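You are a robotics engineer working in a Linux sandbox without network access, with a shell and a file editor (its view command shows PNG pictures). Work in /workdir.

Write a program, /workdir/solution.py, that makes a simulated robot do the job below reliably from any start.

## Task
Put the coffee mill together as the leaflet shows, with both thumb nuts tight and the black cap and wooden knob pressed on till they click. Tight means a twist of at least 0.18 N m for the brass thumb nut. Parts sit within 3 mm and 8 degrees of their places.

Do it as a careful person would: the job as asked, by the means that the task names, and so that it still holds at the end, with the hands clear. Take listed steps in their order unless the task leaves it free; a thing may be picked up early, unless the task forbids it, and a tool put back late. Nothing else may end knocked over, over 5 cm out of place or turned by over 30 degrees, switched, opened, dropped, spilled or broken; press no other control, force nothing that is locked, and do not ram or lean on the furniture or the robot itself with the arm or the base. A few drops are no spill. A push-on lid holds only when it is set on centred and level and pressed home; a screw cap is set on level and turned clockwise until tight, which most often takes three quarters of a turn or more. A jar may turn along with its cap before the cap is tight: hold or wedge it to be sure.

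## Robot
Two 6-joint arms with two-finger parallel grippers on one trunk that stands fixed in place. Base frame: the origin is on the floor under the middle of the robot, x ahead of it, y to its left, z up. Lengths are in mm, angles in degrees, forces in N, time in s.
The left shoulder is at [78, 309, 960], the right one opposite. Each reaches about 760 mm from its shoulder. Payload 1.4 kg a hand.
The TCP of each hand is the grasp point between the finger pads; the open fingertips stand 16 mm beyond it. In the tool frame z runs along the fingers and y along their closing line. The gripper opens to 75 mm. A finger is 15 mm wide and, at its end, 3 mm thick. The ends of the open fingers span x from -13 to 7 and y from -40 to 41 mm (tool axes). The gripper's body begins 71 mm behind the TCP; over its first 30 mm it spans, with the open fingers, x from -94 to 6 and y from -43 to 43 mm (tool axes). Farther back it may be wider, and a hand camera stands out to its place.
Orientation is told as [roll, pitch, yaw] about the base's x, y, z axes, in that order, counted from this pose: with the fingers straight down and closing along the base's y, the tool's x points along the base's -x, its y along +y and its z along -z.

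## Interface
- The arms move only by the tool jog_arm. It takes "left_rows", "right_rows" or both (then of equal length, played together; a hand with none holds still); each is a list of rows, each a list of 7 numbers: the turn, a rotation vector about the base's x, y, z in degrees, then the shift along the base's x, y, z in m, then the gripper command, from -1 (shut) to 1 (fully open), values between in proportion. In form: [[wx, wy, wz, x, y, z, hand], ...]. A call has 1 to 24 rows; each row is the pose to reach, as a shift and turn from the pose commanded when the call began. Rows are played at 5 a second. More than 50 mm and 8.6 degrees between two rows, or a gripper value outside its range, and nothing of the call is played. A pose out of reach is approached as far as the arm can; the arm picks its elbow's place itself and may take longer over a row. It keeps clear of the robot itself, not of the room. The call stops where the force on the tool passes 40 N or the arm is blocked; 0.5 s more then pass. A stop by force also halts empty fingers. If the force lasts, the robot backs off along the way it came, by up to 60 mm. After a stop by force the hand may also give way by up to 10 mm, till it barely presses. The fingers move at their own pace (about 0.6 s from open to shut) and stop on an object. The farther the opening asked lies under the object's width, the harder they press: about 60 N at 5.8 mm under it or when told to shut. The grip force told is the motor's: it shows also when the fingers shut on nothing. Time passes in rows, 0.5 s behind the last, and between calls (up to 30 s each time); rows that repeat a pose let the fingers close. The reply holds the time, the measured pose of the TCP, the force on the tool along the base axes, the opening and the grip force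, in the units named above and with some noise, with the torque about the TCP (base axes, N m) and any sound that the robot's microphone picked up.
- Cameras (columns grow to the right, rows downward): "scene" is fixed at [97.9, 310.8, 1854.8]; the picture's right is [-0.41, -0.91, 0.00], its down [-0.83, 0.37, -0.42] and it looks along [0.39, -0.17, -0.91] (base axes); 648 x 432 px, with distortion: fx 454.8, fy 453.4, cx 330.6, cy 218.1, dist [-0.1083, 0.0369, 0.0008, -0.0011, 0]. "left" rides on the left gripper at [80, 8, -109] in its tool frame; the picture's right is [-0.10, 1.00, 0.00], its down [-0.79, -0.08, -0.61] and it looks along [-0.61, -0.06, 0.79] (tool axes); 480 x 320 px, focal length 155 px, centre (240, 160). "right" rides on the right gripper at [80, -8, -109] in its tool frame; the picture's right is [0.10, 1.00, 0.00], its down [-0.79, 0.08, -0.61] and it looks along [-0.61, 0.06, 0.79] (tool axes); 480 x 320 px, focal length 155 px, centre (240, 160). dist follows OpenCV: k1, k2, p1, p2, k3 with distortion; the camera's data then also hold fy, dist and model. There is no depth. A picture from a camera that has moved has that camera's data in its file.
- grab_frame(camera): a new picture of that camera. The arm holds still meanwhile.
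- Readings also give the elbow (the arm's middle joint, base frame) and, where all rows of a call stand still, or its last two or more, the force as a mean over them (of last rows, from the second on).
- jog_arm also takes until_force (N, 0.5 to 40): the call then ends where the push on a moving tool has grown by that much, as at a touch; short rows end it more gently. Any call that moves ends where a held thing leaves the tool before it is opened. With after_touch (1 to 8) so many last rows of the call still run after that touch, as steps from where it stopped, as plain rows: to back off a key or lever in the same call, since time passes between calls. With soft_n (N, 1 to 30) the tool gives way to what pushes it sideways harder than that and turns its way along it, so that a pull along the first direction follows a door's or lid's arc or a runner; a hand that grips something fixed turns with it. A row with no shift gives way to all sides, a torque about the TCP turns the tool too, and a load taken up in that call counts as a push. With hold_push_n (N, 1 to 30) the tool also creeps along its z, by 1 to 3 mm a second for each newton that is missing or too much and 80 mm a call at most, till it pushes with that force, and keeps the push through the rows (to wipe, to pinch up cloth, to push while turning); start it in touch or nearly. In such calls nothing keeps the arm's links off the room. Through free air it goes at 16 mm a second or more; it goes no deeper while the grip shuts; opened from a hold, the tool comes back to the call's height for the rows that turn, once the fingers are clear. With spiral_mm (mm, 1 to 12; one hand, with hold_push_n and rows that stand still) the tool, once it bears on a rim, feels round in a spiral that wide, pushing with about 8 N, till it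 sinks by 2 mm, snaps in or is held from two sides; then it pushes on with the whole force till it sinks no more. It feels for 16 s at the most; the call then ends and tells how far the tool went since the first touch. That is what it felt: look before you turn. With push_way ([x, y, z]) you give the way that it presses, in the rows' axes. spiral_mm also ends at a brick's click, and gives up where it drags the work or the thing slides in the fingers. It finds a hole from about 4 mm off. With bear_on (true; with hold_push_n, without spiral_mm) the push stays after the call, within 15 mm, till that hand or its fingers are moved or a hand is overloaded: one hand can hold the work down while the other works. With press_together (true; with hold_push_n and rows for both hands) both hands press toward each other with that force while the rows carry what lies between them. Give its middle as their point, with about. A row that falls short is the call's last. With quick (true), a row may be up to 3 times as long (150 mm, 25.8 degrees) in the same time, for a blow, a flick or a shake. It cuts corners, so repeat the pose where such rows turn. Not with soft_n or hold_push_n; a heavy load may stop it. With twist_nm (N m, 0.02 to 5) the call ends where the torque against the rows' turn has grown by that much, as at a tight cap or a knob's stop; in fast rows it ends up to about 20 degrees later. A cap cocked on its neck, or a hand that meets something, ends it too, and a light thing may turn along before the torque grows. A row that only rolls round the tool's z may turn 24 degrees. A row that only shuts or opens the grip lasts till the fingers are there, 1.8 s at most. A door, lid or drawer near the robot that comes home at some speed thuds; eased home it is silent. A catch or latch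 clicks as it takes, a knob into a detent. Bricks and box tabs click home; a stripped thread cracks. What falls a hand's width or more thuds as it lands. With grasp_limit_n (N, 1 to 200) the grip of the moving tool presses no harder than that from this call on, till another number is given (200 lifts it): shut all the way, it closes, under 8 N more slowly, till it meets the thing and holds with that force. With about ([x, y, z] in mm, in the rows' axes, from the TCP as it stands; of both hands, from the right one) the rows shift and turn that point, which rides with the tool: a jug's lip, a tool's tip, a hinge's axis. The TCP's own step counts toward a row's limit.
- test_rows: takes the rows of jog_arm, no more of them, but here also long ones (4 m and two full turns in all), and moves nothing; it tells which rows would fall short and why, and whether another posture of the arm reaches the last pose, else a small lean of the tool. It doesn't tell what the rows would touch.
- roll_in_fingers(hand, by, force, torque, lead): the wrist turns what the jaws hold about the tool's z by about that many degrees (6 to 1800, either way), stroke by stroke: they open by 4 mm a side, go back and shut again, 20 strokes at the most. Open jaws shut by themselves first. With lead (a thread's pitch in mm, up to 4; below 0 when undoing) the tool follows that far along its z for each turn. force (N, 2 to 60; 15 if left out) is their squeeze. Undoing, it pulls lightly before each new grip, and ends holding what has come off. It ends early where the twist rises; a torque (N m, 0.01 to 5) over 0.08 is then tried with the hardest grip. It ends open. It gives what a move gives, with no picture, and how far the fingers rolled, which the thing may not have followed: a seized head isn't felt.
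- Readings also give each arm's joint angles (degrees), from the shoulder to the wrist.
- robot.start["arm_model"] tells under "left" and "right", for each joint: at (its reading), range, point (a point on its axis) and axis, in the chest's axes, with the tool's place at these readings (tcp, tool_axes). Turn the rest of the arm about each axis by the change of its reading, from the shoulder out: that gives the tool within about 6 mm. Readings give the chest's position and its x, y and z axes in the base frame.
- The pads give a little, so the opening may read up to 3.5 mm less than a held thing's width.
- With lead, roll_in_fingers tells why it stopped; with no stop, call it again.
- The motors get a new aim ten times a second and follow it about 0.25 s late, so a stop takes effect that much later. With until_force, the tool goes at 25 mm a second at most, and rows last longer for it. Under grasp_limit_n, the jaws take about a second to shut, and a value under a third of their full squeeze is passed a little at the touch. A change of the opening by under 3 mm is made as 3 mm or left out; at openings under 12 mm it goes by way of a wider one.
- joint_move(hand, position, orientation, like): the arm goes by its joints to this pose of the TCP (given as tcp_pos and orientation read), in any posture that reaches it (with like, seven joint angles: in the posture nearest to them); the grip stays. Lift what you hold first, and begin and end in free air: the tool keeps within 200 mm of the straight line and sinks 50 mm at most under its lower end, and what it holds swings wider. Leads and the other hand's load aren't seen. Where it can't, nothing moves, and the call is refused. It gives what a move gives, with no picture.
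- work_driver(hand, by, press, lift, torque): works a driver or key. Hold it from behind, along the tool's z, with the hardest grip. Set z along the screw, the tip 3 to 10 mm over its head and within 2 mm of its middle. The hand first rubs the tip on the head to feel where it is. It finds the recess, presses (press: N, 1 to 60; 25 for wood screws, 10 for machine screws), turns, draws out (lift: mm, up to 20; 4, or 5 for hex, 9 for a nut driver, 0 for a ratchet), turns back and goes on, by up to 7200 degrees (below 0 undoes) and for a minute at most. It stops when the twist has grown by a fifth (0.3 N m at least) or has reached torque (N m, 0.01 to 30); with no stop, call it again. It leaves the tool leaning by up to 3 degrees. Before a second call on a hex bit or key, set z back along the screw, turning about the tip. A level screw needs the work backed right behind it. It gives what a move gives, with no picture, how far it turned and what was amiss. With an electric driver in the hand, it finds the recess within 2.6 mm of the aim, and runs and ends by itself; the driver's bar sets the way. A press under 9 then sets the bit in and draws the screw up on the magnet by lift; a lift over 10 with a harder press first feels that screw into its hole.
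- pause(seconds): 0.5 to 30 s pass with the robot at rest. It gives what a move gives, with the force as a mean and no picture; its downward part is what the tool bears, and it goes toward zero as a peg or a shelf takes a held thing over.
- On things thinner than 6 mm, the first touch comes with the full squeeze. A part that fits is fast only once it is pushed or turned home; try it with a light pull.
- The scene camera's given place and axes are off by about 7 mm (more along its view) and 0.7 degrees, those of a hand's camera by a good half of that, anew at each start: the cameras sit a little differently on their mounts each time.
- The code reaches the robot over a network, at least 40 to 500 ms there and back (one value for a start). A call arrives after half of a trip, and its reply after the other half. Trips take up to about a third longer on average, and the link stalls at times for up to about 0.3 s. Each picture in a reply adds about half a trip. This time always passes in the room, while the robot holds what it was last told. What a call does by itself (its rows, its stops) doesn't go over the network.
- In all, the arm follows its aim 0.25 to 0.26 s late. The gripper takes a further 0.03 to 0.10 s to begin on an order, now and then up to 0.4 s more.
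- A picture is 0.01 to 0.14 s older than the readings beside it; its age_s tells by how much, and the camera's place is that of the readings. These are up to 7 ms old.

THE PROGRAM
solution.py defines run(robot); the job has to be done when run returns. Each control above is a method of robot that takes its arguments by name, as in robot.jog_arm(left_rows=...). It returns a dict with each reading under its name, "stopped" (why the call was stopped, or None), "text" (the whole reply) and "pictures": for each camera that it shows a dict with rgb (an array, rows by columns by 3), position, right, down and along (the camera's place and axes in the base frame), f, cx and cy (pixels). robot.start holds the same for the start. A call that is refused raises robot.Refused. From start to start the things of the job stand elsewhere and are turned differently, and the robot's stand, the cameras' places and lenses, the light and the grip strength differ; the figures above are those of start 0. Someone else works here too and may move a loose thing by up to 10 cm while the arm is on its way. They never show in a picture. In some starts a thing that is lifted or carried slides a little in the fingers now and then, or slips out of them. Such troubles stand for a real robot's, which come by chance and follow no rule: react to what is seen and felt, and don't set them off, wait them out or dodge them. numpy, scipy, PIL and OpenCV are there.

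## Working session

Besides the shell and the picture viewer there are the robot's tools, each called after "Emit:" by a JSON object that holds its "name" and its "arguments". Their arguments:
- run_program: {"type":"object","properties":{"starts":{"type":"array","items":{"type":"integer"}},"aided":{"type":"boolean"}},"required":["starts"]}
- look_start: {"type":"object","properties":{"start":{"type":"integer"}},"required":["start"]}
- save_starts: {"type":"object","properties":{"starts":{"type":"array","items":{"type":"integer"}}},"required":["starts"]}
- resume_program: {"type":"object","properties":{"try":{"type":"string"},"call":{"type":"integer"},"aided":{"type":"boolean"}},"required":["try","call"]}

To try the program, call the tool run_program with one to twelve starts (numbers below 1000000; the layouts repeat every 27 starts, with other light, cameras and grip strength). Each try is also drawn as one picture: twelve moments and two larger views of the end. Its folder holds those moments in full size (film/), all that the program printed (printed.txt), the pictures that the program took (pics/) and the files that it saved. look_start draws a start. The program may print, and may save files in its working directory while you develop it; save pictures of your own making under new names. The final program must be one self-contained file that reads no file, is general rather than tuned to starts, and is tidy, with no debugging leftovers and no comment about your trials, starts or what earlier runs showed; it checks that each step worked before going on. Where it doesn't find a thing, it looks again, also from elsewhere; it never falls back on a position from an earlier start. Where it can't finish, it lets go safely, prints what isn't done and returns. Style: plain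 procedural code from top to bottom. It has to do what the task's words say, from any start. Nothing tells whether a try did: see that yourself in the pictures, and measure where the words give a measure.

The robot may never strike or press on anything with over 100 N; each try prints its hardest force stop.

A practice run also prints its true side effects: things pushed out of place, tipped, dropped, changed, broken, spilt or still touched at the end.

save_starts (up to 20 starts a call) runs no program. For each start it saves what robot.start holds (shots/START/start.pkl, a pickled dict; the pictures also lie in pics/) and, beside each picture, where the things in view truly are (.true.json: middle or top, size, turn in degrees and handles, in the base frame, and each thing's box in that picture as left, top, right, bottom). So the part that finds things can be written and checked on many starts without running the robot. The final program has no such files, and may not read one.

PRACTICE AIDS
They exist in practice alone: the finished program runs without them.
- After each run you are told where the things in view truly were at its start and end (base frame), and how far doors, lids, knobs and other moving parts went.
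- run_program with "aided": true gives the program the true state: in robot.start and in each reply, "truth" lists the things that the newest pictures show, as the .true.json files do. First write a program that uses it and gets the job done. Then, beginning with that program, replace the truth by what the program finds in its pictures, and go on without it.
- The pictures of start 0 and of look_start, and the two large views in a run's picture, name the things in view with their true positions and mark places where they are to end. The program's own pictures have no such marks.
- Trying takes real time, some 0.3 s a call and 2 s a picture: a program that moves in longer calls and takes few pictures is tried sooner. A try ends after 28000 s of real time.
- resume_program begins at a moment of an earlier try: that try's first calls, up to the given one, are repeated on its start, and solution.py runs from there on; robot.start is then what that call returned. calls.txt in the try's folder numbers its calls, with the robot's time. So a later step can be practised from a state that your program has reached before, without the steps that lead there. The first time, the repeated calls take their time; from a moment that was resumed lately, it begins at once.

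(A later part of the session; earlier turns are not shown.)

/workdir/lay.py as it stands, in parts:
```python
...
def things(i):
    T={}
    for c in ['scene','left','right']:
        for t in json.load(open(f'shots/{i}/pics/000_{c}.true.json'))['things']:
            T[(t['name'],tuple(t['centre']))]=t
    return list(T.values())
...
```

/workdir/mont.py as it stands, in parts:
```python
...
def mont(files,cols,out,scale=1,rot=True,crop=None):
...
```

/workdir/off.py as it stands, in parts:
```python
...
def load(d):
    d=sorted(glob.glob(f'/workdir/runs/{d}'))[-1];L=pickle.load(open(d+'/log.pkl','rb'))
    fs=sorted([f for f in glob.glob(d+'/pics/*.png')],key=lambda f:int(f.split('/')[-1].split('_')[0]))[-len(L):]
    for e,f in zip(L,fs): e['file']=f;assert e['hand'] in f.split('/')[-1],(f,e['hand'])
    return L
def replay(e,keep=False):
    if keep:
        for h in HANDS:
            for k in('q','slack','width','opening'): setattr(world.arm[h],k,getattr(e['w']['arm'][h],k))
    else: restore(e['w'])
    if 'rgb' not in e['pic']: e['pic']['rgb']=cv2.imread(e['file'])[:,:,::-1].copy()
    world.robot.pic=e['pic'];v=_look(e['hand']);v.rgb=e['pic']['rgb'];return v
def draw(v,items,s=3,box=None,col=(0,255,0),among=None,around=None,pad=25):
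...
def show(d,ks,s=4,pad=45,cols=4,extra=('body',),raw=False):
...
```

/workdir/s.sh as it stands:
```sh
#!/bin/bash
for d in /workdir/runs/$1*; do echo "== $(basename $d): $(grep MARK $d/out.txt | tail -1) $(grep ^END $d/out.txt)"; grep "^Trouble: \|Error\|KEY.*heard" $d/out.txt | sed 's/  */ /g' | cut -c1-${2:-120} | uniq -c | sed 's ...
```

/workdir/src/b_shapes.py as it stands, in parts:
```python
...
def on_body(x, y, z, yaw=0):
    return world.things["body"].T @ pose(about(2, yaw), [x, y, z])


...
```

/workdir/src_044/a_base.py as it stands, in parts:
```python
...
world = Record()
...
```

Emit:
{"name": "run_program", "arguments": {"starts": [1,2,3,5,9,13,23], "aided": true}}

```text
start 1: the program ran to its end; ended at 1319 s after 551 calls; force stops 0; side effects: none; picture: runs/045_start1/film.png
truly, at the start (base frame, mm): grounds drawer middle [552.0, -314.0, 761.0], turned -30.0 degrees; ring burr middle [588.0, 70.0, 749.0], turned -45.0 degrees; burr spindle middle [501.0, 229.0, 806.0], turned 134.0 degrees; bean hopper middle [437.0, -231.0, 763.0], turned -94.0 degrees; brass bush middle [498.0, 415.0, 749.0], turned -103.0 degrees; hopper lid middle [386.0, 195.0, 752.0], turned -54.0 degrees; grind dial middle [320.0, 39.0, 749.0], turned 33.0 degrees; mill crank middle [334.0, -196.0, 755.0], turned 42.0 degrees; brass thumb nut middle [279.0, -286.0, 749.0], turned 92.0 degrees; brass thumb nut middle [294.0, -79.0, 749.0], turned 150.0 degrees; black spindle cap middle [447.0, 338.0, 750.0], turned 144.0 degrees; wooden crank knob middle [451.0, -389.0, 754.0], turned 12.0 degrees; leaflet middle [610.0, 339.0, 888.0], turned -94.0 degrees
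truly, at the end (base frame, mm): grounds drawer middle [480.0, 1.0, 771.0], turned -92.0 degrees; ring burr middle [305.0, 135.0, 749.0], turned -28.0 degrees; burr spindle middle [414.0, -449.0, 806.0], turned 67.0 degrees; bean hopper middle [437.0, -231.0, 763.0], turned -94.0 degrees; brass bush middle [498.0, 415.0, 749.0], turned -103.0 degrees; hopper lid middle [386.0, 195.0, 752.0], turned -54.0 degrees; grind dial middle [339.0, 279.0, 749.0], turned 87.0 degrees; mill crank middle [334.0, -196.0, 755.0], turned 42.0 degrees; brass thumb nut middle [279.0, -286.0, 749.0], turned 92.0 degrees; brass thumb nut middle [294.0, -79.0, 749.0], turned 150.0 degrees; black spindle cap middle [447.0, 338.0, 750.0], turned 144.0 degrees; wooden crank knob middle [451.0, -389.0, 754.0], turned 12.0 degrees; leaflet middle [610.0, 339.0, 888.0], turned -94.0 degrees

start 2: the program ran to its end; ended at 1129 s after 504 calls; force stops 0; side effects: none; picture: runs/045_start2/film.png
truly, at the start (base frame, mm): grounds drawer middle [501.0, -382.0, 761.0], turned -102.0 degrees; burr spindle middle [351.0, 116.0, 806.0], turned 74.0 degrees; bean hopper middle [460.0, -222.0, 763.0], turned 48.0 degrees; brass bush middle [479.0, 320.0, 749.0], turned -90.0 degrees; hopper lid middle [355.0, 246.0, 752.0], turned -95.0 degrees; grind dial middle [338.0, 384.0, 749.0], turned -24.0 degrees; mill crank middle [304.0, -148.0, 755.0], turned -104.0 degrees; brass thumb nut middle [584.0, -240.0, 749.0], turned -168.0 degrees; brass thumb nut middle [340.0, -430.0, 749.0], turned -22.0 degrees; black spindle cap middle [427.0, 456.0, 750.0], turned 25.0 degrees; wooden crank knob middle [607.0, -101.0, 754.0], turned -84.0 degrees; leaflet middle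 [591.0, 380.0, 888.0], turned -92.0 degrees
truly, at the end (base frame, mm): grounds drawer middle [486.0, 15.0, 771.0], turned -91.0 degrees; ring burr middle [454.0, 213.0, 749.0], turned 78.0 degrees; burr spindle middle [345.0, -248.0, 806.0], turned 39.0 degrees; bean hopper middle [426.0, -302.0, 763.0], turned 29.0 degrees; brass bush middle [479.0, 320.0, 749.0], turned -90.0 degrees; hopper lid middle [355.0, 246.0, 752.0], turned -95.0 degrees; grind dial middle [338.0, 384.0, 749.0], turned -24.0 degrees; mill crank middle [304.0, -148.0, 755.0], turned -104.0 degrees; brass thumb nut middle [584.0, -240.0, 749.0], turned -168.0 degrees; brass thumb nut middle [340.0, -430.0, 749.0], turned -22.0 degrees; black spindle cap middle [427.0, 456.0, 750.0], turned 25.0 degrees; wooden crank knob middle [306.0, 76.0, 754.0], turned 159.0 degrees; leaflet middle [591.0, 380.0, 888.0], turned -92.0 degrees

start 3: the program ran to its end; ended at 443 s after 198 calls; force stops 0; side effects: none; picture: runs/045_start3/film.png
truly, at the start (base frame, mm): grounds drawer middle [519.0, 76.0, 761.0], turned -167.0 degrees; ring burr middle [273.0, 335.0, 749.0], turned 158.0 degrees; burr spindle middle [325.0, 457.0, 806.0], turned 97.0 degrees; bean hopper middle [451.0, -137.0, 763.0], turned 176.0 degrees; brass bush middle [221.0, 467.0, 749.0], turned -66.0 degrees; hopper lid middle [282.0, 58.0, 752.0], turned 137.0 degrees; grind dial middle [325.0, 558.0, 749.0], turned -1.0 degrees; mill crank middle [297.0, 201.0, 755.0], turned 62.0 degrees; brass thumb nut middle [379.0, -249.0, 749.0], turned -5.0 degrees; brass thumb nut middle [300.0, -297.0, 749.0], turned -156.0 degrees; black spindle cap middle [362.0, 337.0, 750.0], turned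 -158.0 degrees; wooden crank knob middle [442.0, -222.0, 754.0], turned -9.0 degrees; leaflet middle [478.0, 509.0, 888.0], turned -90.0 degrees
truly, at the end (base frame, mm): grounds drawer middle [408.0, 148.0, 771.0], turned -90.0 degrees; ring burr middle [273.0, 335.0, 749.0], turned 158.0 degrees; burr spindle middle [325.0, 457.0, 806.0], turned 97.0 degrees; bean hopper middle [451.0, -137.0, 763.0], turned 176.0 degrees; brass bush middle [221.0, 467.0, 749.0], turned -66.0 degrees; hopper lid middle [282.0, 58.0, 752.0], turned 137.0 degrees; grind dial middle [325.0, 558.0, 749.0], turned -1.0 degrees; mill crank middle [232.0, 233.0, 755.0], turned 74.0 degrees; brass thumb nut middle [379.0, -249.0, 749.0], turned -5.0 degrees; brass thumb nut middle [300.0, -297.0, 749.0], turned -156.0 degrees; black spindle cap middle [362.0, 337.0, 750.0], turned -158.0 degrees; wooden crank knob middle [442.0, -222.0, 754.0], turned -9.0 degrees; leaflet middle [478.0, 509.0, 888.0], turned -90.0 degrees

start 5: the program ran to its end; ended at 1159 s after 483 calls; force stops 0; side effects: none; picture: runs/045_start5/film.png
truly, at the start (base frame, mm): grounds drawer middle [374.0, -367.0, 761.0], turned -11.0 degrees; ring burr middle [449.0, 333.0, 749.0], turned -132.0 degrees; burr spindle middle [345.0, -13.0, 806.0], turned 133.0 degrees; bean hopper middle [500.0, -252.0, 763.0], turned -86.0 degrees; brass bush middle [603.0, 22.0, 749.0], turned 170.0 degrees; hopper lid middle [354.0, 142.0, 752.0], turned -82.0 degrees; grind dial middle [455.0, 219.0, 749.0], turned 84.0 degrees; mill crank middle [595.0, -155.0, 755.0], turned -93.0 degrees; brass thumb nut middle [415.0, -168.0, 749.0], turned 96.0 degrees; brass thumb nut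 middle [338.0, -96.0, 749.0], turned 124.0 degrees; black spindle cap middle [371.0, 445.0, 750.0], turned 97.0 degrees; wooden crank knob middle [297.0, -216.0, 754.0], turned 86.0 degrees
truly, at the end (base frame, mm): grounds drawer middle [494.0, 11.0, 771.0], turned -93.0 degrees; ring burr middle [449.0, 333.0, 749.0], turned -132.0 degrees; bean hopper middle [429.0, -483.0, 763.0], turned 177.0 degrees; brass bush middle [327.0, 248.0, 749.0], turned 180.0 degrees; hopper lid middle [354.0, 142.0, 752.0], turned -82.0 degrees; grind dial middle [455.0, 219.0, 749.0], turned 84.0 degrees; mill crank middle [302.0, -344.0, 755.0], turned -93.0 degrees; brass thumb nut middle [415.0, -168.0, 749.0], turned 96.0 degrees; brass thumb nut middle [338.0, -96.0, 749.0], turned 124.0 degrees; wooden crank knob middle [297.0, -216.0, 754.0], turned 86.0 degrees; leaflet middle [598.0, 359.0, 888.0], turned -96.0 degrees

start 9: the program ran to its end; ended at 948 s after 434 calls; force stops 0; side effects: none; picture: runs/045_start9/film.png
truly, at the start (base frame, mm): grounds drawer middle [422.0, -403.0, 761.0], turned -163.0 degrees; ring burr middle [406.0, 117.0, 749.0], turned -140.0 degrees; burr spindle middle [667.0, 86.0, 806.0], turned -170.0 degrees; bean hopper middle [541.0, -229.0, 763.0], turned -96.0 degrees; brass bush middle [342.0, 342.0, 749.0], turned -71.0 degrees; hopper lid middle [446.0, 316.0, 752.0], turned -92.0 degrees; grind dial middle [479.0, 440.0, 749.0], turned 79.0 degrees; mill crank middle [411.0, -36.0, 755.0], turned -152.0 degrees; brass thumb nut middle [656.0, 28.0, 749.0], turned 35.0 degrees; brass thumb nut middle [422.0, -113.0, 749.0], turned -160.0 degrees; black spindle cap middle [388.0, 486.0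, 750.0], turned 42.0 degrees; wooden crank knob middle [663.0, -421.0, 754.0], turned -12.0 degrees; leaflet middle [629.0, 384.0, 888.0], turned -87.0 degrees; red tape gun middle [260.0, 792.0, 769.0], turned 13.0 degrees
truly, at the end (base frame, mm): grounds drawer middle [535.0, 35.0, 771.0], turned -89.0 degrees; ring burr middle [406.0, 117.0, 749.0], turned -140.0 degrees; burr spindle middle [444.0, -326.0, 806.0], turned 135.0 degrees; bean hopper middle [443.0, -212.0, 763.0], turned -138.0 degrees; brass bush middle [342.0, 342.0, 749.0], turned -71.0 degrees; hopper lid middle [446.0, 316.0, 752.0], turned -92.0 degrees; grind dial middle [479.0, 440.0, 749.0], turned 79.0 degrees; mill crank middle [344.0, 138.0, 755.0], turned -87.0 degrees; brass thumb nut middle [473.0, 215.0, 749.0], turned 29.0 degrees; brass thumb nut middle [422.0, -113.0, 749.0], turned -160.0 degrees; black spindle cap middle [388.0, 486.0, 750.0], turned 42.0 degrees; wooden crank knob middle [663.0, -421.0, 754.0], turned -12.0 degrees; leaflet middle [629.0, 384.0, 888.0], turned -87.0 degrees

start 13: the program ran to its end; ended at 1243 s after 589 calls; force stops 0; side effects: none; picture: runs/045_start13/film.png
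truly, at the start (base frame, mm): grounds drawer middle [474.0, -340.0, 761.0], turned 93.0 degrees; ring burr middle [617.0, 51.0, 749.0], turned -39.0 degrees; burr spindle middle [456.0, 306.0, 806.0], turned -135.0 degrees; bean hopper middle [493.0, -132.0, 763.0], turned -18.0 degrees; hopper lid middle [392.0, 486.0, 752.0], turned 104.0 degrees; grind dial middle [302.0, 400.0, 749.0], turned 64.0 degrees; mill crank middle [340.0, 89.0, 755.0], turned -71.0 degrees; brass thumb nut middle [582.0, -306.0, 749.0], turned -102.0 degrees; brass thumb nut middle [563.0, -249.0, 749.0], turned 83.0 degrees; black spindle cap middle [305.0, 496.0, 750.0], turned 63.0 degrees; wooden crank knob middle [320.0, -72.0, 754.0], turned 168.0 degrees; leaflet middle [554.0, 464.0, 888.0], turned -84.0 degrees
truly, at the end (base frame, mm): grounds drawer middle [484.0, 109.0, 771.0], turned -82.0 degrees; ring burr middle [370.0, 196.0, 749.0], turned -10.0 degrees; burr spindle middle [281.0, 614.0, 806.0], turned -94.0 degrees; bean hopper middle [488.0, -127.0, 763.0], turned -17.0 degrees; brass bush middle [602.0, -19.0, 751.0], turned 159.0 degrees; hopper lid middle [392.0, 486.0, 752.0], turned 104.0 degrees; grind dial middle [302.0, 400.0, 749.0], turned 64.0 degrees; mill crank middle [400.0, 307.0, 755.0], turned -34.0 degrees; brass thumb nut middle [582.0, -306.0, 749.0], turned -102.0 degrees; brass thumb nut middle [563.0, -249.0, 749.0], turned 83.0 degrees; black spindle cap middle [305.0, 496.0, 750.0], turned 63.0 degrees; wooden crank knob middle [320.0, -72.0, 754.0], turned 168.0 degrees; leaflet middle [554.0, 464.0, 888.0], turned -84.0 degrees

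start 23: the program ran to its end; ended at 2286 s after 866 calls; force stops 0; side effects: none; picture: runs/045_start23/film.png
truly, at the start (base frame, mm): grounds drawer middle [510.0, -428.0, 761.0], turned 179.0 degrees; ring burr middle [658.0, 73.0, 749.0], turned -173.0 degrees; burr spindle middle [533.0, 401.0, 806.0], turned 113.0 degrees; bean hopper middle [448.0, -132.0, 763.0], turned -41.0 degrees; brass bush middle [490.0, 32.0, 749.0], turned -147.0 degrees; hopper lid middle [498.0, 191.0, 752.0], turned 5.0 degrees; grind dial middle [403.0, 353.0, 749.0], turned 140.0 degrees; mill crank middle [613.0, -270.0, 755.0], turned 129.0 degrees; brass thumb nut middle [472.0, -303.0, 749.0], turned 1.0 degrees; brass thumb nut middle [424.0, -250.0, 749.0], turned -88.0 degrees; black spindle cap middle [396.0, 43.0, 750.0], turned -73.0 degrees; wooden crank knob middle [389.0, -485.0, 754.0], turned -117.0 degrees
truly, at the end (base frame, mm): grounds drawer middle [556.0, -7.0, 771.0], turned -90.0 degrees; ring burr middle [659.0, -161.0, 749.0], turned -158.0 degrees; burr spindle middle [415.0, -362.0, 806.0], turned 20.0 degrees; bean hopper middle [448.0, -132.0, 763.0], turned -41.0 degrees; brass bush middle [397.0, 248.0, 749.0], turned -114.0 degrees; hopper lid middle [498.0, 191.0, 752.0], turned 5.0 degrees; grind dial middle [403.0, 353.0, 749.0], turned 140.0 degrees; mill crank middle [613.0, -270.0, 755.0], turned 129.0 degrees; brass thumb nut middle [472.0, -303.0, 749.0], turned 1.0 degrees; brass thumb nut middle [424.0, -250.0, 749.0], turned -88.0 degrees; black spindle cap middle [368.0, 297.0, 750.0], turned -35.0 degrees; wooden crank knob middle [389.0, -485.0, 754.0], turned -117.0 degrees; leaflet middle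 [652.0, 348.0, 888.0], turned -94.0 degrees
```

```bash
cd /workdir; ./s.sh 045; for s in 2 13 23; do echo == $s; grep "away\|examine\|plan\|Trouble\|TROUBLE\|FOUND" runs/045_start$s/out.txt | sed 's/  */ /g' | cut -c1-170; done
```

```text
== 045_start1: MARK drawer 549 END 921 98
 1 Trouble: the ring is not where it was expected
== 045_start13: MARK drawer 587 END 869 104
 1 Trouble: the right arm was stopped: stopped in row 4 (right hand): the held thing left the tool; the commanded pose is n
 1 Trouble: the left arm was stopped: stopped in row 7 (left hand): the held thing left the tool; the commanded pose is now
 1 Trouble: the drawer is not home
== 045_start2: MARK drawer 502 END 810 91
== 045_start23: MARK drawer 865 END 1580 180
 2 Trouble: the ring is not where it was expected
 1 Trouble: the ring is no longer where it was
 1 Trouble: the ring or its place cannot be reached
 2 Trouble: the drawer is not home
== 045_start3: MARK drawer 196 END 289 43
 1 Trouble: the crank is no longer where it was
== 045_start5: MARK drawer 481 END 791 106
 2 Trouble: the drawer is not home
== 045_start9: MARK drawer 433 END 686 103
 1 Trouble: the right arm was stopped: stopped in row 7 (right hand): the held thing left the tool; the commanded pose is n
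 1 Trouble: the drawer is not home
== 2
 plan spindle right True 0.87 1.00 0.90 w 9 lean 0>0 [ 55. 33. 101. 4. 3. 4.]
 away push knob right [ 106.15 -115. ] 0.87 [ 28. 55. 59. 27. -18. -21.]
 examine knob 4 [0.54 0.16 0.13] propped 0.57 89 [-8.11 7.38] [45, 47, 49, 51] [([597.0, -134.0, 754.0], 162.0, 90, -3.0)]
 away push knob right [ 95.11 -145.64] 0.93 [22. 47. 75. 16. -1. -1.]
 examine knob 4 [0.53 0.15 0.12] propped 0.57 89 [-2.98 6.79] [53, 55, 57, 59] [([589.0, -165.0, 754.0], 165.0, 90, -3.0)]
 away knob right 0.015 0.07 0.99 w 39 lean 90>90
 plan spindle right True 0.9 0.99 1.00 w 9 lean 0>0 [-32. 2. 139. 4. 1. 1.]
 away push ring right [84.42 -9.25] 0.70 [30. 65. 38. 43. -0. -1.]
 examine ring 4 [0.52 0.3 0.26] propped 0.43 14 [-1.76 4.47] [71, 73, 75, 77] [([587.0, -33.0, 749.0], 69.0, 0, 0.0)]
 away push ring right [ 85.26 -42.71] 0.96 [28. 58. 51. 37. -5. -7.]
 examine ring 4 [0.23 0.18 0.23] propped 0.38 14 [-0.43 27.56] [79, 81, 83, 85] [([587.0, -33.0, 749.0], 69.0, 0, 0.0)]
 away push ring right [ 84.67 -45.98] 0.96 [28. 57. 52. 37. -4. -7.]
 examine ring 4 [0.44 0.27 0.24] propped 0.39 6 [-1.24 4.32] [87, 89, 91, 93] []
 away push ring right [ 85.97 -79.6 ] 0.96 [25. 53. 61. 32. -3. -4.]
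 examine ring 4 [0.5 0.25 0.42] propped 0.52 0 [0.39 3.99] [95, 97, 99, 101] [([590.0, -101.0, 749.0], 63.0, 0, 0.0)]
 away push ring right [ 88.58 -113.53] 0.93 [ 22. 50. 66. 31. -7. -10.]
 examine ring 4 [0.43 0.21 0.33] propped 0.53 1 [-0.41 5.99] [103, 105, 107, 109] [([592.0, -135.0, 749.0], 62.0, 0, 0.0)]
 away hopper right 0.25 0.95 0.88 w 27 lean 0>0
 away ring right 0.14 0.81 0.58 w 49 lean 1>0
 plan drawer right True 0.78 0.99 0.85 w 54 lean 0>0 [-10. 32. 119. -6. -1. -1.]
== 13
 plan spindle left True 0.84 0.96 0.91 w 9 lean 0>0 [ 3. 12. 137. -16. -4. -4.]
 away push ring left [109.41 -71.82] 0.92 [-23. 52. 68. 13. 2. 2.]
 examine ring 4 [0.36 0.14 0.34] propped 0.36 0 [ 2.24 -3.93] [29, 31, 33, 35] [([619.0, 13.0, 749.0], -40.0, 0, 0.0)]
 away push ring left [ 107.53 -113.82] 0.92 [-27. 58. 57. 18. 4. 4.]
 examine ring 4 [0.15 0.13 0.13] propped 0.38 1 [-8.17 9.25] [37, 39, 41, 43] [([619.0, 13.0, 749.0], -40.0, 0, 0.0)]
 away push ring left [ 108.51 -115.43] 0.92 [-27. 59. 56. 19. 4. 4.]
 examine ring 4 [0.41 0.12 0.38] propped 0.47 0 [ 2.05 -4.48] [45, 47, 49, 51] [([623.0, -29.0, 749.0], -37.0, 0, 0.0)]
 away ring right 0.13 0.71 0.60 w 49 lean 0>0
Trouble: the right arm was stopped: stopped in row 4 (right hand): the held thing left the tool; the commanded pose is now the measured one
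 TROUBLE at 191 ['clear_away', 'move_away', 'put_down', 'travel', 'go_along', 'follow', 'play', 'play'] [[([622.0, -30.0, 784.0], -37.0, 1, 35.0)]]
 FOUND ring [612.9 -37.61 739.6 ] [607.69 -45.13 849.93] 0 0.92
 examine ring 4 [0.34 0.16 0.27] propped 0.34 0 [-2.17 0.06] [66, 68, 70, 72] [([599.0, -43.0, 749.0], -34.0, 0, 0.0)]
 away ring right 0.17 0.95 0.60 w 49 lean 0>0
 plan spindle left True 0.85 0.98 0.89 w 9 lean 0>0 [ 4. 9. 140. -17. 2. 2.]
 away push bush left [111.69 17.8 ] 0.59 [-15. 45. 81. 11. 18. 18.]
 examine bush 4 [0.53 0.32 0.33] propped 0.58 1 [-0.15 1.42] [83, 85, 87, 89] [([608.0, 106.0, 749.0], -179.0, 0, 0.0)]
 away push bush left [107.5 -18.53] 0.86 [-18. 45. 80. 10. 13. 13.]
 examine bush 4 [0.49 0.32 0.25] propped 0.50 1 [-5.4 10.4] [91, 93, 95, 97] [([604.0, 80.0, 749.0], 174.0, 0, 0.0)]
 away push bush left [100.24 -45.42] 0.91 [-18. 45. 81. 8. -2. -2.]
 examine bush 4 [0.49 0.37 0.23] propped 0.50 2 [-3.96 7.15] [99, 101, 103, 105] [([603.0, 49.0, 749.0], 157.0, 0, 0.0)]
 away push bush left [ 95.84 -75.83] 0.92 [-21. 47. 77. 10. 1. 1.]
 examine bush 4 [0.61 0.25 0.23] propped 0.62 0 [-6.4 6.99] [107, 109, 111, 113] [([603.0, 18.0, 749.0], 157.0, 0, 0.0)]
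 away push bush left [ 90.12 -106.12] 0.91 [-24. 49. 74. 11. 3. 3.]
 examine bush 4 [0.34 0.32 0.27] propped 0.61 19 [-3.79 2.26] [115, 117, 119, 121] [([602.0, -19.0, 751.0], 159.0, 18, -2.0)]
 away hopper left 0.23 0.96 0.88 w 27 lean 0>0
Trouble: the left arm was stopped: stopped in row 7 (left hand): the held thing left the tool; the commanded pose is now the measured one
 TROUBLE at 434 ['clear_away', 'move_away', 'make_room', 'move_away', 'pick', 'glide', 'follow', 'play', 'play'] [[([602.0, -19.0, 751.0], 159.0, 18, -2.0)]]
 FOUND hopper [ 502.4 -122.53 739.84] [ 517.35 -137.97 806.36] 0 0.95
 examine hopper 4 [0.61 0.19 0.15] propped 0.61 0 [1.26 0.18] [135, 137, 139, 141] [([488.0, -127.0, 763.0], -17.0, 0, 0.0)]
 away crank left 0.24 0.97 0.88 w 23 lean 0>0
 plan drawer right True 0.71 0.97 0.85 w 10 lean 0>0 [ -2. 50. 76. 52. -20. -84.]
Trouble: the drawer is not home
 TROUBLE at 577 ['install', 'push_drawer'] [[([479.0, 108.0, 771.0], -82.0, 0, 10.0)]]
== 23
 plan spindle left True 0.83 0.99 0.86 w 9 lean 0>0 [ 11. 26. 122. -23. 2. 2.]
 away push ring left [82.7 78.43] 0.87 [-24. 57. 64. 7. 12. 9.]
 examine ring 4 [0.46 0.28 0.44] propped 0.47 0 [-1.12 -0.23] [29, 31, 33, 35] [([660.0, 35.0, 749.0], -170.0, 0, 0.0)]
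 away push ring left [84.7 40.3] 0.90 [-25. 60. 57. 9. 5. 3.]
 examine ring 4 [0.26 0.35 0.2 ] propped 0.35 89 [-5.19 27.27] [37, 39, 41, 43] [([662.0, 34.0, 749.0], -170.0, 0, 0.0)]
 away push ring left [81.31 29.49] 0.91 [-25. 61. 56. 9. -4. -3.]
 examine ring 4 [0.22 0.27 0.19] propped 0.29 93 [-8.57 27.24] [45, 47, 49, 51] [([662.0, 34.0, 749.0], -170.0, 0, 0.0)]
 away push ring left [75.4 18.63] 0.86 [-26. 60. 57. 9. -3. -2.]
 examine ring 4 [0.16 0.28 0.16] propped 0.29 85 [-26.65 23.73] [53, 55, 57, 59] [([662.0, 34.0, 749.0], -170.0, 0, 0.0)]
 away push ring left [52.98 3.88] 0.91 [-28. 56. 65. 5. -1. -1.]
 examine ring 4 [0.22 0.23 0.21] propped 0.27 92 [2.98 9.69] [61, 63, 65, 67] [([662.0, 34.0, 749.0], -170.0, 0, 0.0)]
Trouble: the ring is not where it was expected
 TROUBLE at 214 ['clear_away', 'move_away', 'make_room', 'push_out', 'examine'] [[([662.0, 34.0, 749.0], -170.0, 0, 0.0)]]
 FOUND ring [667.85 29.02 739.86] [639.84 -44.65 765.04] 0 0.74
 examine ring 4 [0.49 0.37 0.3 ] propped 0.40 6 [-1.93 0.01] [78, 80, 82, 84] [([662.0, 34.0, 749.0], -170.0, 0, 0.0)]
 plan spindle left True 0.84 0.99 0.93 w 9 lean 0>0 [ 19. 28. 119. -22. -0. -0.]
 away push ring left [86.84 43.36] 0.91 [-25. 61. 56. 10. 4. 3.]
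 examine ring 4 [0.39 0.29 0.42] propped 0.46 178 [-3.24 -3.76] [90, 92, 94, 96] [([662.0, -1.0, 749.0], -169.0, 0, 0.0)]
 plan spindle right True 0.78 1.00 0.90 w 9 lean 0>0 [54. 71. 46. -2. 4. 2.]
 away push ring right [85.78 1.55] 0.79 [20. 61. 62. -3. 26. 15.]
 examine ring 4 [0.51 0.31 0.42] propped 0.51 1 [-3.73 2.92] [103, 105, 107, 109] [([658.0, -45.0, 749.0], -166.0, 0, 0.0)]
 away push ring right [ 84.29 -33.57] 0.84 [ 21. 54. 77. -14. 7. 4.]
 examine ring 4 [0.19 0.11 0.27] propped 0.37 160 [ 6.24 22.16] [111, 113, 115, 117] [([658.0, -44.0, 749.0], -166.0, 0, 0.0)]
 away push ring right [ 86.06 -35.16] 0.84 [ 21. 54. 77. -14. 8. 4.]
 examine ring 4 [0.23 0.31 0.21] propped 0.31 89 [-8.05 21.01] [120, 122, 124, 126] [([658.0, -44.0, 749.0], -166.0, 0, 0.0)]
 away push ring right [ 79.66 -52.33] 0.83 [ 19. 51. 82. -16. 9. 5.]
 examine ring 4 [0.12 0.16 0.12] propped 0.17 95 [14.48 21.21] [128, 130, 132, 134] [([658.0, -44.0, 749.0], -166.0, 0, 0.0)]
Trouble: the ring is not where it was expected
 TROUBLE at 434 ['clear_away', 'move_away', 'make_room', 'push_out', 'examine'] [[([658.0, -44.0, 749.0], -166.0, 0, 0.0)]]
 FOUND ring [669.95 -56.72 757.27] [673.13 -74.44 764.99] 180 0.63
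 examine ring 4 [0.56 0.26 0.47] propped 0.56 1 [-9.92 4.55] [145, 147, 149, 151] [([658.0, -44.0, 749.0], -166.0, 0, 0.0)]
 plan spindle right True 0.87 0.99 0.94 w 11 lean 0>0 [ 2. 30. 117. -9. -2. -2.]
 away push ring right [ 83.35 -37.99] 0.96 [23. 69. 43. 26. -1. -2.]
 examine ring 4 [0.49 0.21 0.4 ] propped 0.49 1 [-3.39 -0.66] [157, 159, 161, 163] [([657.0, -85.0, 749.0], -162.0, 0, 0.0)]
 away push ring right [ 82.92 -76.63] 0.93 [19. 63. 54. 21. 1. 0.]
 examine ring 4 [0.6 0.31 0.51] propped 0.61 0 [0.26 1.02] [165, 167, 169, 171] [([657.0, -123.0, 749.0], -159.0, 0, 0.0)]
 away push ring right [ 86.21 -113.48] 0.93 [15. 60. 59. 18. 4. 3.]
 examine ring 4 [0.17 0.18 0.17] propped 0.26 89 [-24.77 10.56] [173, 175, 177, 179] [([660.0, -121.0, 749.0], -159.0, 0, 0.0)]
 away ring right 0.014 0.08 0.61 w 49 lean 89>103
Trouble: the ring is no longer where it was
 TROUBLE at 601 ['clear_away', 'move_away', 'pick', 'recheck'] [[([660.0, -121.0, 749.0], -159.0, 0, 0.0)]]
 FOUND ring [ 663.26 -126.34 739.76] [ 629.22 -140.77 767.53] 0 0.92
 examine ring 4 [0.51 0.19 0.44] propped 0.47 1 [-1.59 -2.89] [191, 193, 195, 197] [([660.0, -121.0, 749.0], -159.0, 0, 0.0)]
 plan spindle right True 0.88 0.99 0.95 w 9 lean 0>0 [ 0. 4. 141. -7. -1. -2.]
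 away push ring right [ 87.27 -114.97] 0.95 [15. 60. 50. 29. 4. 4.]
 examine ring 4 [0.44 0.17 0.48] propped 0.48 178 [-2.79 -0.11] [203, 205, 207, 209] [([659.0, -161.0, 749.0], -158.0, 0, 0.0)]
Trouble: the ring or its place cannot be reached
 TROUBLE at 681 ['clear_away', 'move_away', 'plan'] [[([659.0, -161.0, 749.0], -158.0, 0, 0.0)]]
 away bush right 0.24 0.86 0.96 w 26 lean 0>0
 away cap left 0.27 0.99 0.99 w 25 lean 0>0
 plan drawer right True 0.8 0.95 0.82 w 10 lean 0>0 [-14. 38. 101. 14. 6. 11.]
Trouble: the drawer is not home
 TROUBLE at 830 ['install', 'push_drawer'] [[([554.0, -7.0, 771.0], -90.0, 0, 10.0)]]
Trouble: the drawer is not home
 TROUBLE at 855 ['install', 'push_drawer'] [[([554.0, -7.0, 771.0], -90.0, 0, 10.0)]]
```

```bash
cd /workdir && for s in 5 9 13 23 1 2 3; do echo == $s; grep "^ push\|  path\|Trouble: the drawer" runs/045_start$s/out.txt | sed 's/  */ /g' | cut -c1-170; done; cat > t9.py <<'E'
exec(open('/workdir/off.py').read())
show('045_start13',[113,115,117,119,121],s=6,pad=25,cols=5,raw=True)
E
python t9.py
```

```text
== 5
 path right 0.8856652766748025 [ 51.79 59.24 67.41 38.65 -37.63 -6.76]
 push 0.56 [ 1.72 -1.02 0.19 8.92 2.03 0.22] [([446.0, 15.0, 770.0], -94.0, 5, 5.0)]
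 push 0.62 [ 0.46 3.96 1.43 -12.95 0.87 -0.62] [([494.0, 12.0, 771.0], -93.0, 0, 10.0)]
 push 0.62 [-0.14 -0.4 0.81 -3.71 -0.71 -0.75] [([493.0, 11.0, 771.0], -92.0, 0, 10.0)]
 push 0.57 [ 0.05 0.4 1.66 -3.97 0.09 1.4 ] [([491.0, 11.0, 771.0], -92.0, 0, 10.0)]
 push 0.54 [-0.22 0.03 1.68 -5.39 0.05 2.14] [([490.0, 11.0, 771.0], -91.0, 0, 10.0)]
Trouble: the drawer is not home
 path right 0.8856652766748025 [ 51.79 59.24 67.41 38.65 -37.63 -6.76]
 push 0.63 [-0.32 0.51 1.47 -6.16 -0.12 2.33] [([490.0, 11.0, 771.0], -91.0, 0, 10.0)]
 push 0.62 [ 0.05 -0.03 0.89 -4. -0.35 -0.88] [([493.0, 11.0, 771.0], -92.0, 0, 10.0)]
 push 0.63 [-0.06 -0.64 0.62 -3.79 -0.82 -0.4 ] [([493.0, 11.0, 771.0], -92.0, 0, 10.0)]
 push 0.55 [-0.34 -3.6 0.78 2.24 -0.84 0.13] [([491.0, 11.0, 771.0], -92.0, 0, 10.0)]
 push 0.52 [ 0.67 1.24 1.79 -10.54 0.38 0.05] [([491.0, 11.0, 771.0], -92.0, 0, 10.0)]
Trouble: the drawer is not home
 path right 0.8856652766748025 [ 51.79 59.24 67.41 38.65 -37.63 -6.76]
 push 0.55 [ -0.06 0.69 1.48 -10.66 -0.06 0.66] [([491.0, 11.0, 771.0], -92.0, 0, 10.0)]
 push 0.62 [ 0.19 -0.47 0.58 1.06 -0.19 0.16] [([494.0, 11.0, 771.0], -93.0, 0, 10.0)]
== 9
 path left 0.8863077467714088 [-45.37 56.71 72.84 31.18 35.75 -0.9 ]
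 push 0.58 [-0.28 0.63 0.02 4.01 -0.33 0.38] [([490.0, 32.0, 770.0], -87.0, 5, 5.0)]
 push 0.64 [ -0.72 3.18 -0.97 -11.18 0.05 -0.84] [([537.0, 35.0, 771.0], -89.0, 0, 10.0)]
 push 0.57 [ -0.49 2.85 -1.36 -10.97 -0.12 -0.67] [([536.0, 35.0, 771.0], -89.0, 0, 10.0)]
 push 0.58 [ -0.08 1.02 -1.25 -12.12 -0.17 2.15] [([534.0, 35.0, 771.0], -89.0, 0, 10.0)]
 push 0.53 [ -1.39 1.3 -1.05 -10.73 -0.32 0.68] [([535.0, 35.0, 771.0], -89.0, 0, 10.0)]
Trouble: the drawer is not home
 path left 0.8863077467714088 [-45.37 56.71 72.84 31.18 35.75 -0.9 ]
 push 0.51 [-0.48 -1.62 -0.5 1.95 0.97 -1.29] [([535.0, 35.0, 771.0], -89.0, 0, 10.0)]
== 13
 path right 0.8890419409951215 [ 54.97 65.23 53.58 37.34 -21.99 19.73]
 push 0.51 [ 0.62 -5.89 -0.28 -42.64 -4.73 -0.39] [([437.0, 105.0, 770.0], -83.0, 5, 5.0)]
 push 0.53 [ 1.31 -5.31 -3.68 -43. -4.04 -0.2 ] [([437.0, 106.0, 770.0], -87.0, 5, 5.0)]
 push 0.52 [ 0.8 -5.09 -3.41 -39.82 -3.9 -0.37] [([440.0, 106.0, 770.0], -87.0, 5, 5.0)]
 push 0.43 [ 0.68 -0.92 -0.61 -37.61 -3.68 0.64] [([446.0, 107.0, 771.0], -86.0, 0, 10.0)]
 push 0.53 [-0.1 0.48 1.37 -6.83 -2.42 0.8 ] [([479.0, 108.0, 771.0], -82.0, 0, 10.0)]
Trouble: the drawer is not home
 path right 0.8890419409951215 [ 54.97 65.23 53.58 37.34 -21.99 19.73]
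 push 0.53 [ 0.36 1.01 1.45 -7.83 -2.55 0.72] [([479.0, 108.0, 771.0], -82.0, 0, 10.0)]
 push 0.56 [ 0.16 -0.41 1.42 -1.23 -0.84 1.46] [([484.0, 109.0, 771.0], -82.0, 0, 10.0)]
== 23
 path right 0.8991135233763483 [ 44.07 64. 58.48 37.37 -35.31 2.41]
 push 0.47 [ 0.38 -3. 1.39 -45.66 1.4 0.34] [([511.0, -6.0, 770.0], -91.0, 5, 5.0)]
 push 0.59 [-0.17 -0.25 1.13 -4.2 -0.55 -0.65] [([556.0, -7.0, 771.0], -90.0, 0, 10.0)]
 push 0.56 [ 0.01 0.69 0.54 -6.6 -0.87 -0.59] [([556.0, -7.0, 771.0], -90.0, 0, 10.0)]
 push 0.54 [ 0.29 2.07 1.98 -11.57 0.19 -0.08] [([555.0, -7.0, 771.0], -90.0, 0, 10.0)]
 push 0.54 [ 0.35 0.63 1.08 -11.01 -0.18 1.28] [([554.0, -7.0, 771.0], -90.0, 0, 10.0)]
Trouble: the drawer is not home
 path right 0.8991135233763483 [ 44.07 64. 58.48 37.37 -35.31 2.41]
 push 0.54 [ -0.13 1.3 1.36 -12.08 -0.19 0.92] [([554.0, -7.0, 771.0], -90.0, 0, 10.0)]
 push 0.59 [-0.21 -0.07 1.1 -4.32 -0.65 -0.69] [([556.0, -7.0, 771.0], -90.0, 0, 10.0)]
 push 0.55 [ 0.22 0.96 1.6 -10.51 0.04 0.73] [([554.0, -7.0, 771.0], -90.0, 0, 10.0)]
 push 0.60 [ 0.26 2.26 1.45 -11.16 -0.22 -0.31] [([555.0, -7.0, 771.0], -90.0, 0, 10.0)]
 push 0.60 [ 0.1 1.51 1.34 -11.75 -0.16 0.55] [([554.0, -7.0, 771.0], -90.0, 0, 10.0)]
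Trouble: the drawer is not home
 path right 0.8991135233763483 [ 44.07 64. 58.48 37.37 -35.31 2.41]
 push 0.62 [ 0.48 1.23 1.32 -11.31 -0.08 0.67] [([554.0, -7.0, 771.0], -90.0, 0, 10.0)]
 push 0.61 [ 0.04 -0.28 1.16 0.03 -0.37 0.39] [([556.0, -7.0, 771.0], -90.0, 0, 10.0)]
== 1
 path right 0.8941022363114137 [ 49.71 49.48 83.59 29.43 -27.23 4.56]
 push 0.57 [ -0.46 -5.66 -0.8 -45.41 3.18 0.36] [([432.0, 5.0, 770.0], -94.0, 5, 5.0)]
 push 0.58 [ -0.18 -1.93 1.55 -23.4 0.61 0.83] [([455.0, 2.0, 771.0], -92.0, 0, 10.0)]
 push 0.67 [ 0.6 -0.02 2.5 0.05 0.74 0.04] [([480.0, 1.0, 771.0], -92.0, 0, 10.0)]
== 2
 path right 0.8793705578038562 [ 47.88 50.75 79.07 30.81 -14.46 24.6 ]
 push 0.60 [ 0.12 -4.69 -1.9 -43.33 1.07 0.38] [([440.0, 17.0, 770.0], -93.0, 5, 5.0)]
 push 0.58 [ 0.25 -4.07 -2.69 -41.8 1.57 0.35] [([442.0, 18.0, 770.0], -94.0, 5, 5.0)]
 push 0.55 [ 0.9 -0.61 0.71 0.99 0.12 0.83] [([486.0, 15.0, 771.0], -91.0, 0, 10.0)]
== 3
 path right 0.9083346049948585 [ 61.37 51.81 78.1 22.01 -16.01 2.66]
 push 0.56 [ 0.33 -5.45 -0.55 -44.62 0.93 0.11] [([360.0, 149.0, 770.0], -90.0, 5, 5.0)]
 push 0.46 [ 0.66 0.06 1.13 0.81 0.22 -0.16] [([408.0, 148.0, 771.0], -90.0, 0, 10.0)]
```

View /workdir/v/a.png

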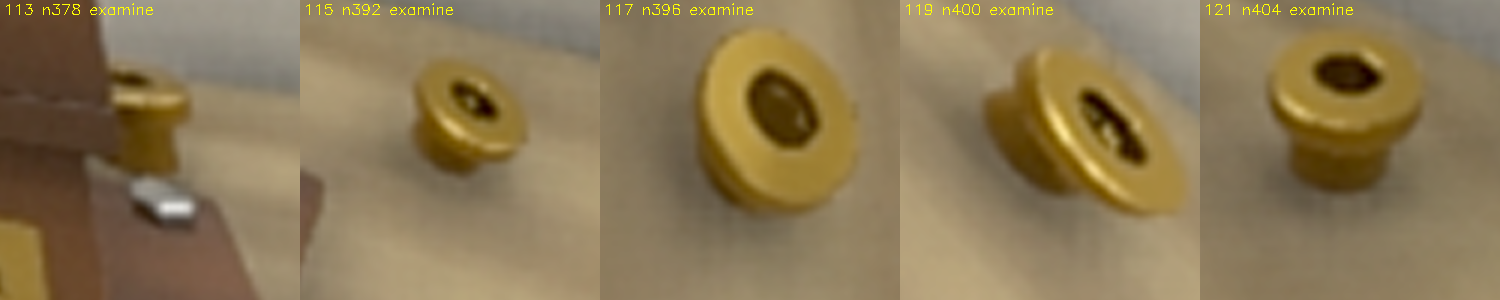

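```bash
cd /workdir && cat > t9.py <<'E'
exec(open('/workdir/off.py').read())
ims=[]
for d,js in (('045_start9',(0,1,5)),('045_start23',(1,3,11))):
    L=load(d);ks=[k for k,e in enumerate(L) if 'push_drawer' in e['by']]
    for j in js:
        e=L[ks[j]];v=replay(e);v.T=e['T'];it=e['items'][0];world.things['drawer']=it
        c=on_body(-50,0,30)[:3,3]
        ims.append(draw(v,[it,world.things['body']],4,around=c,pad=62)[::-1,::-1].copy())
mont(ims,3,'/workdir/v/a.png',rot=False)
E
python t9.py
```

```text
(no output)
```

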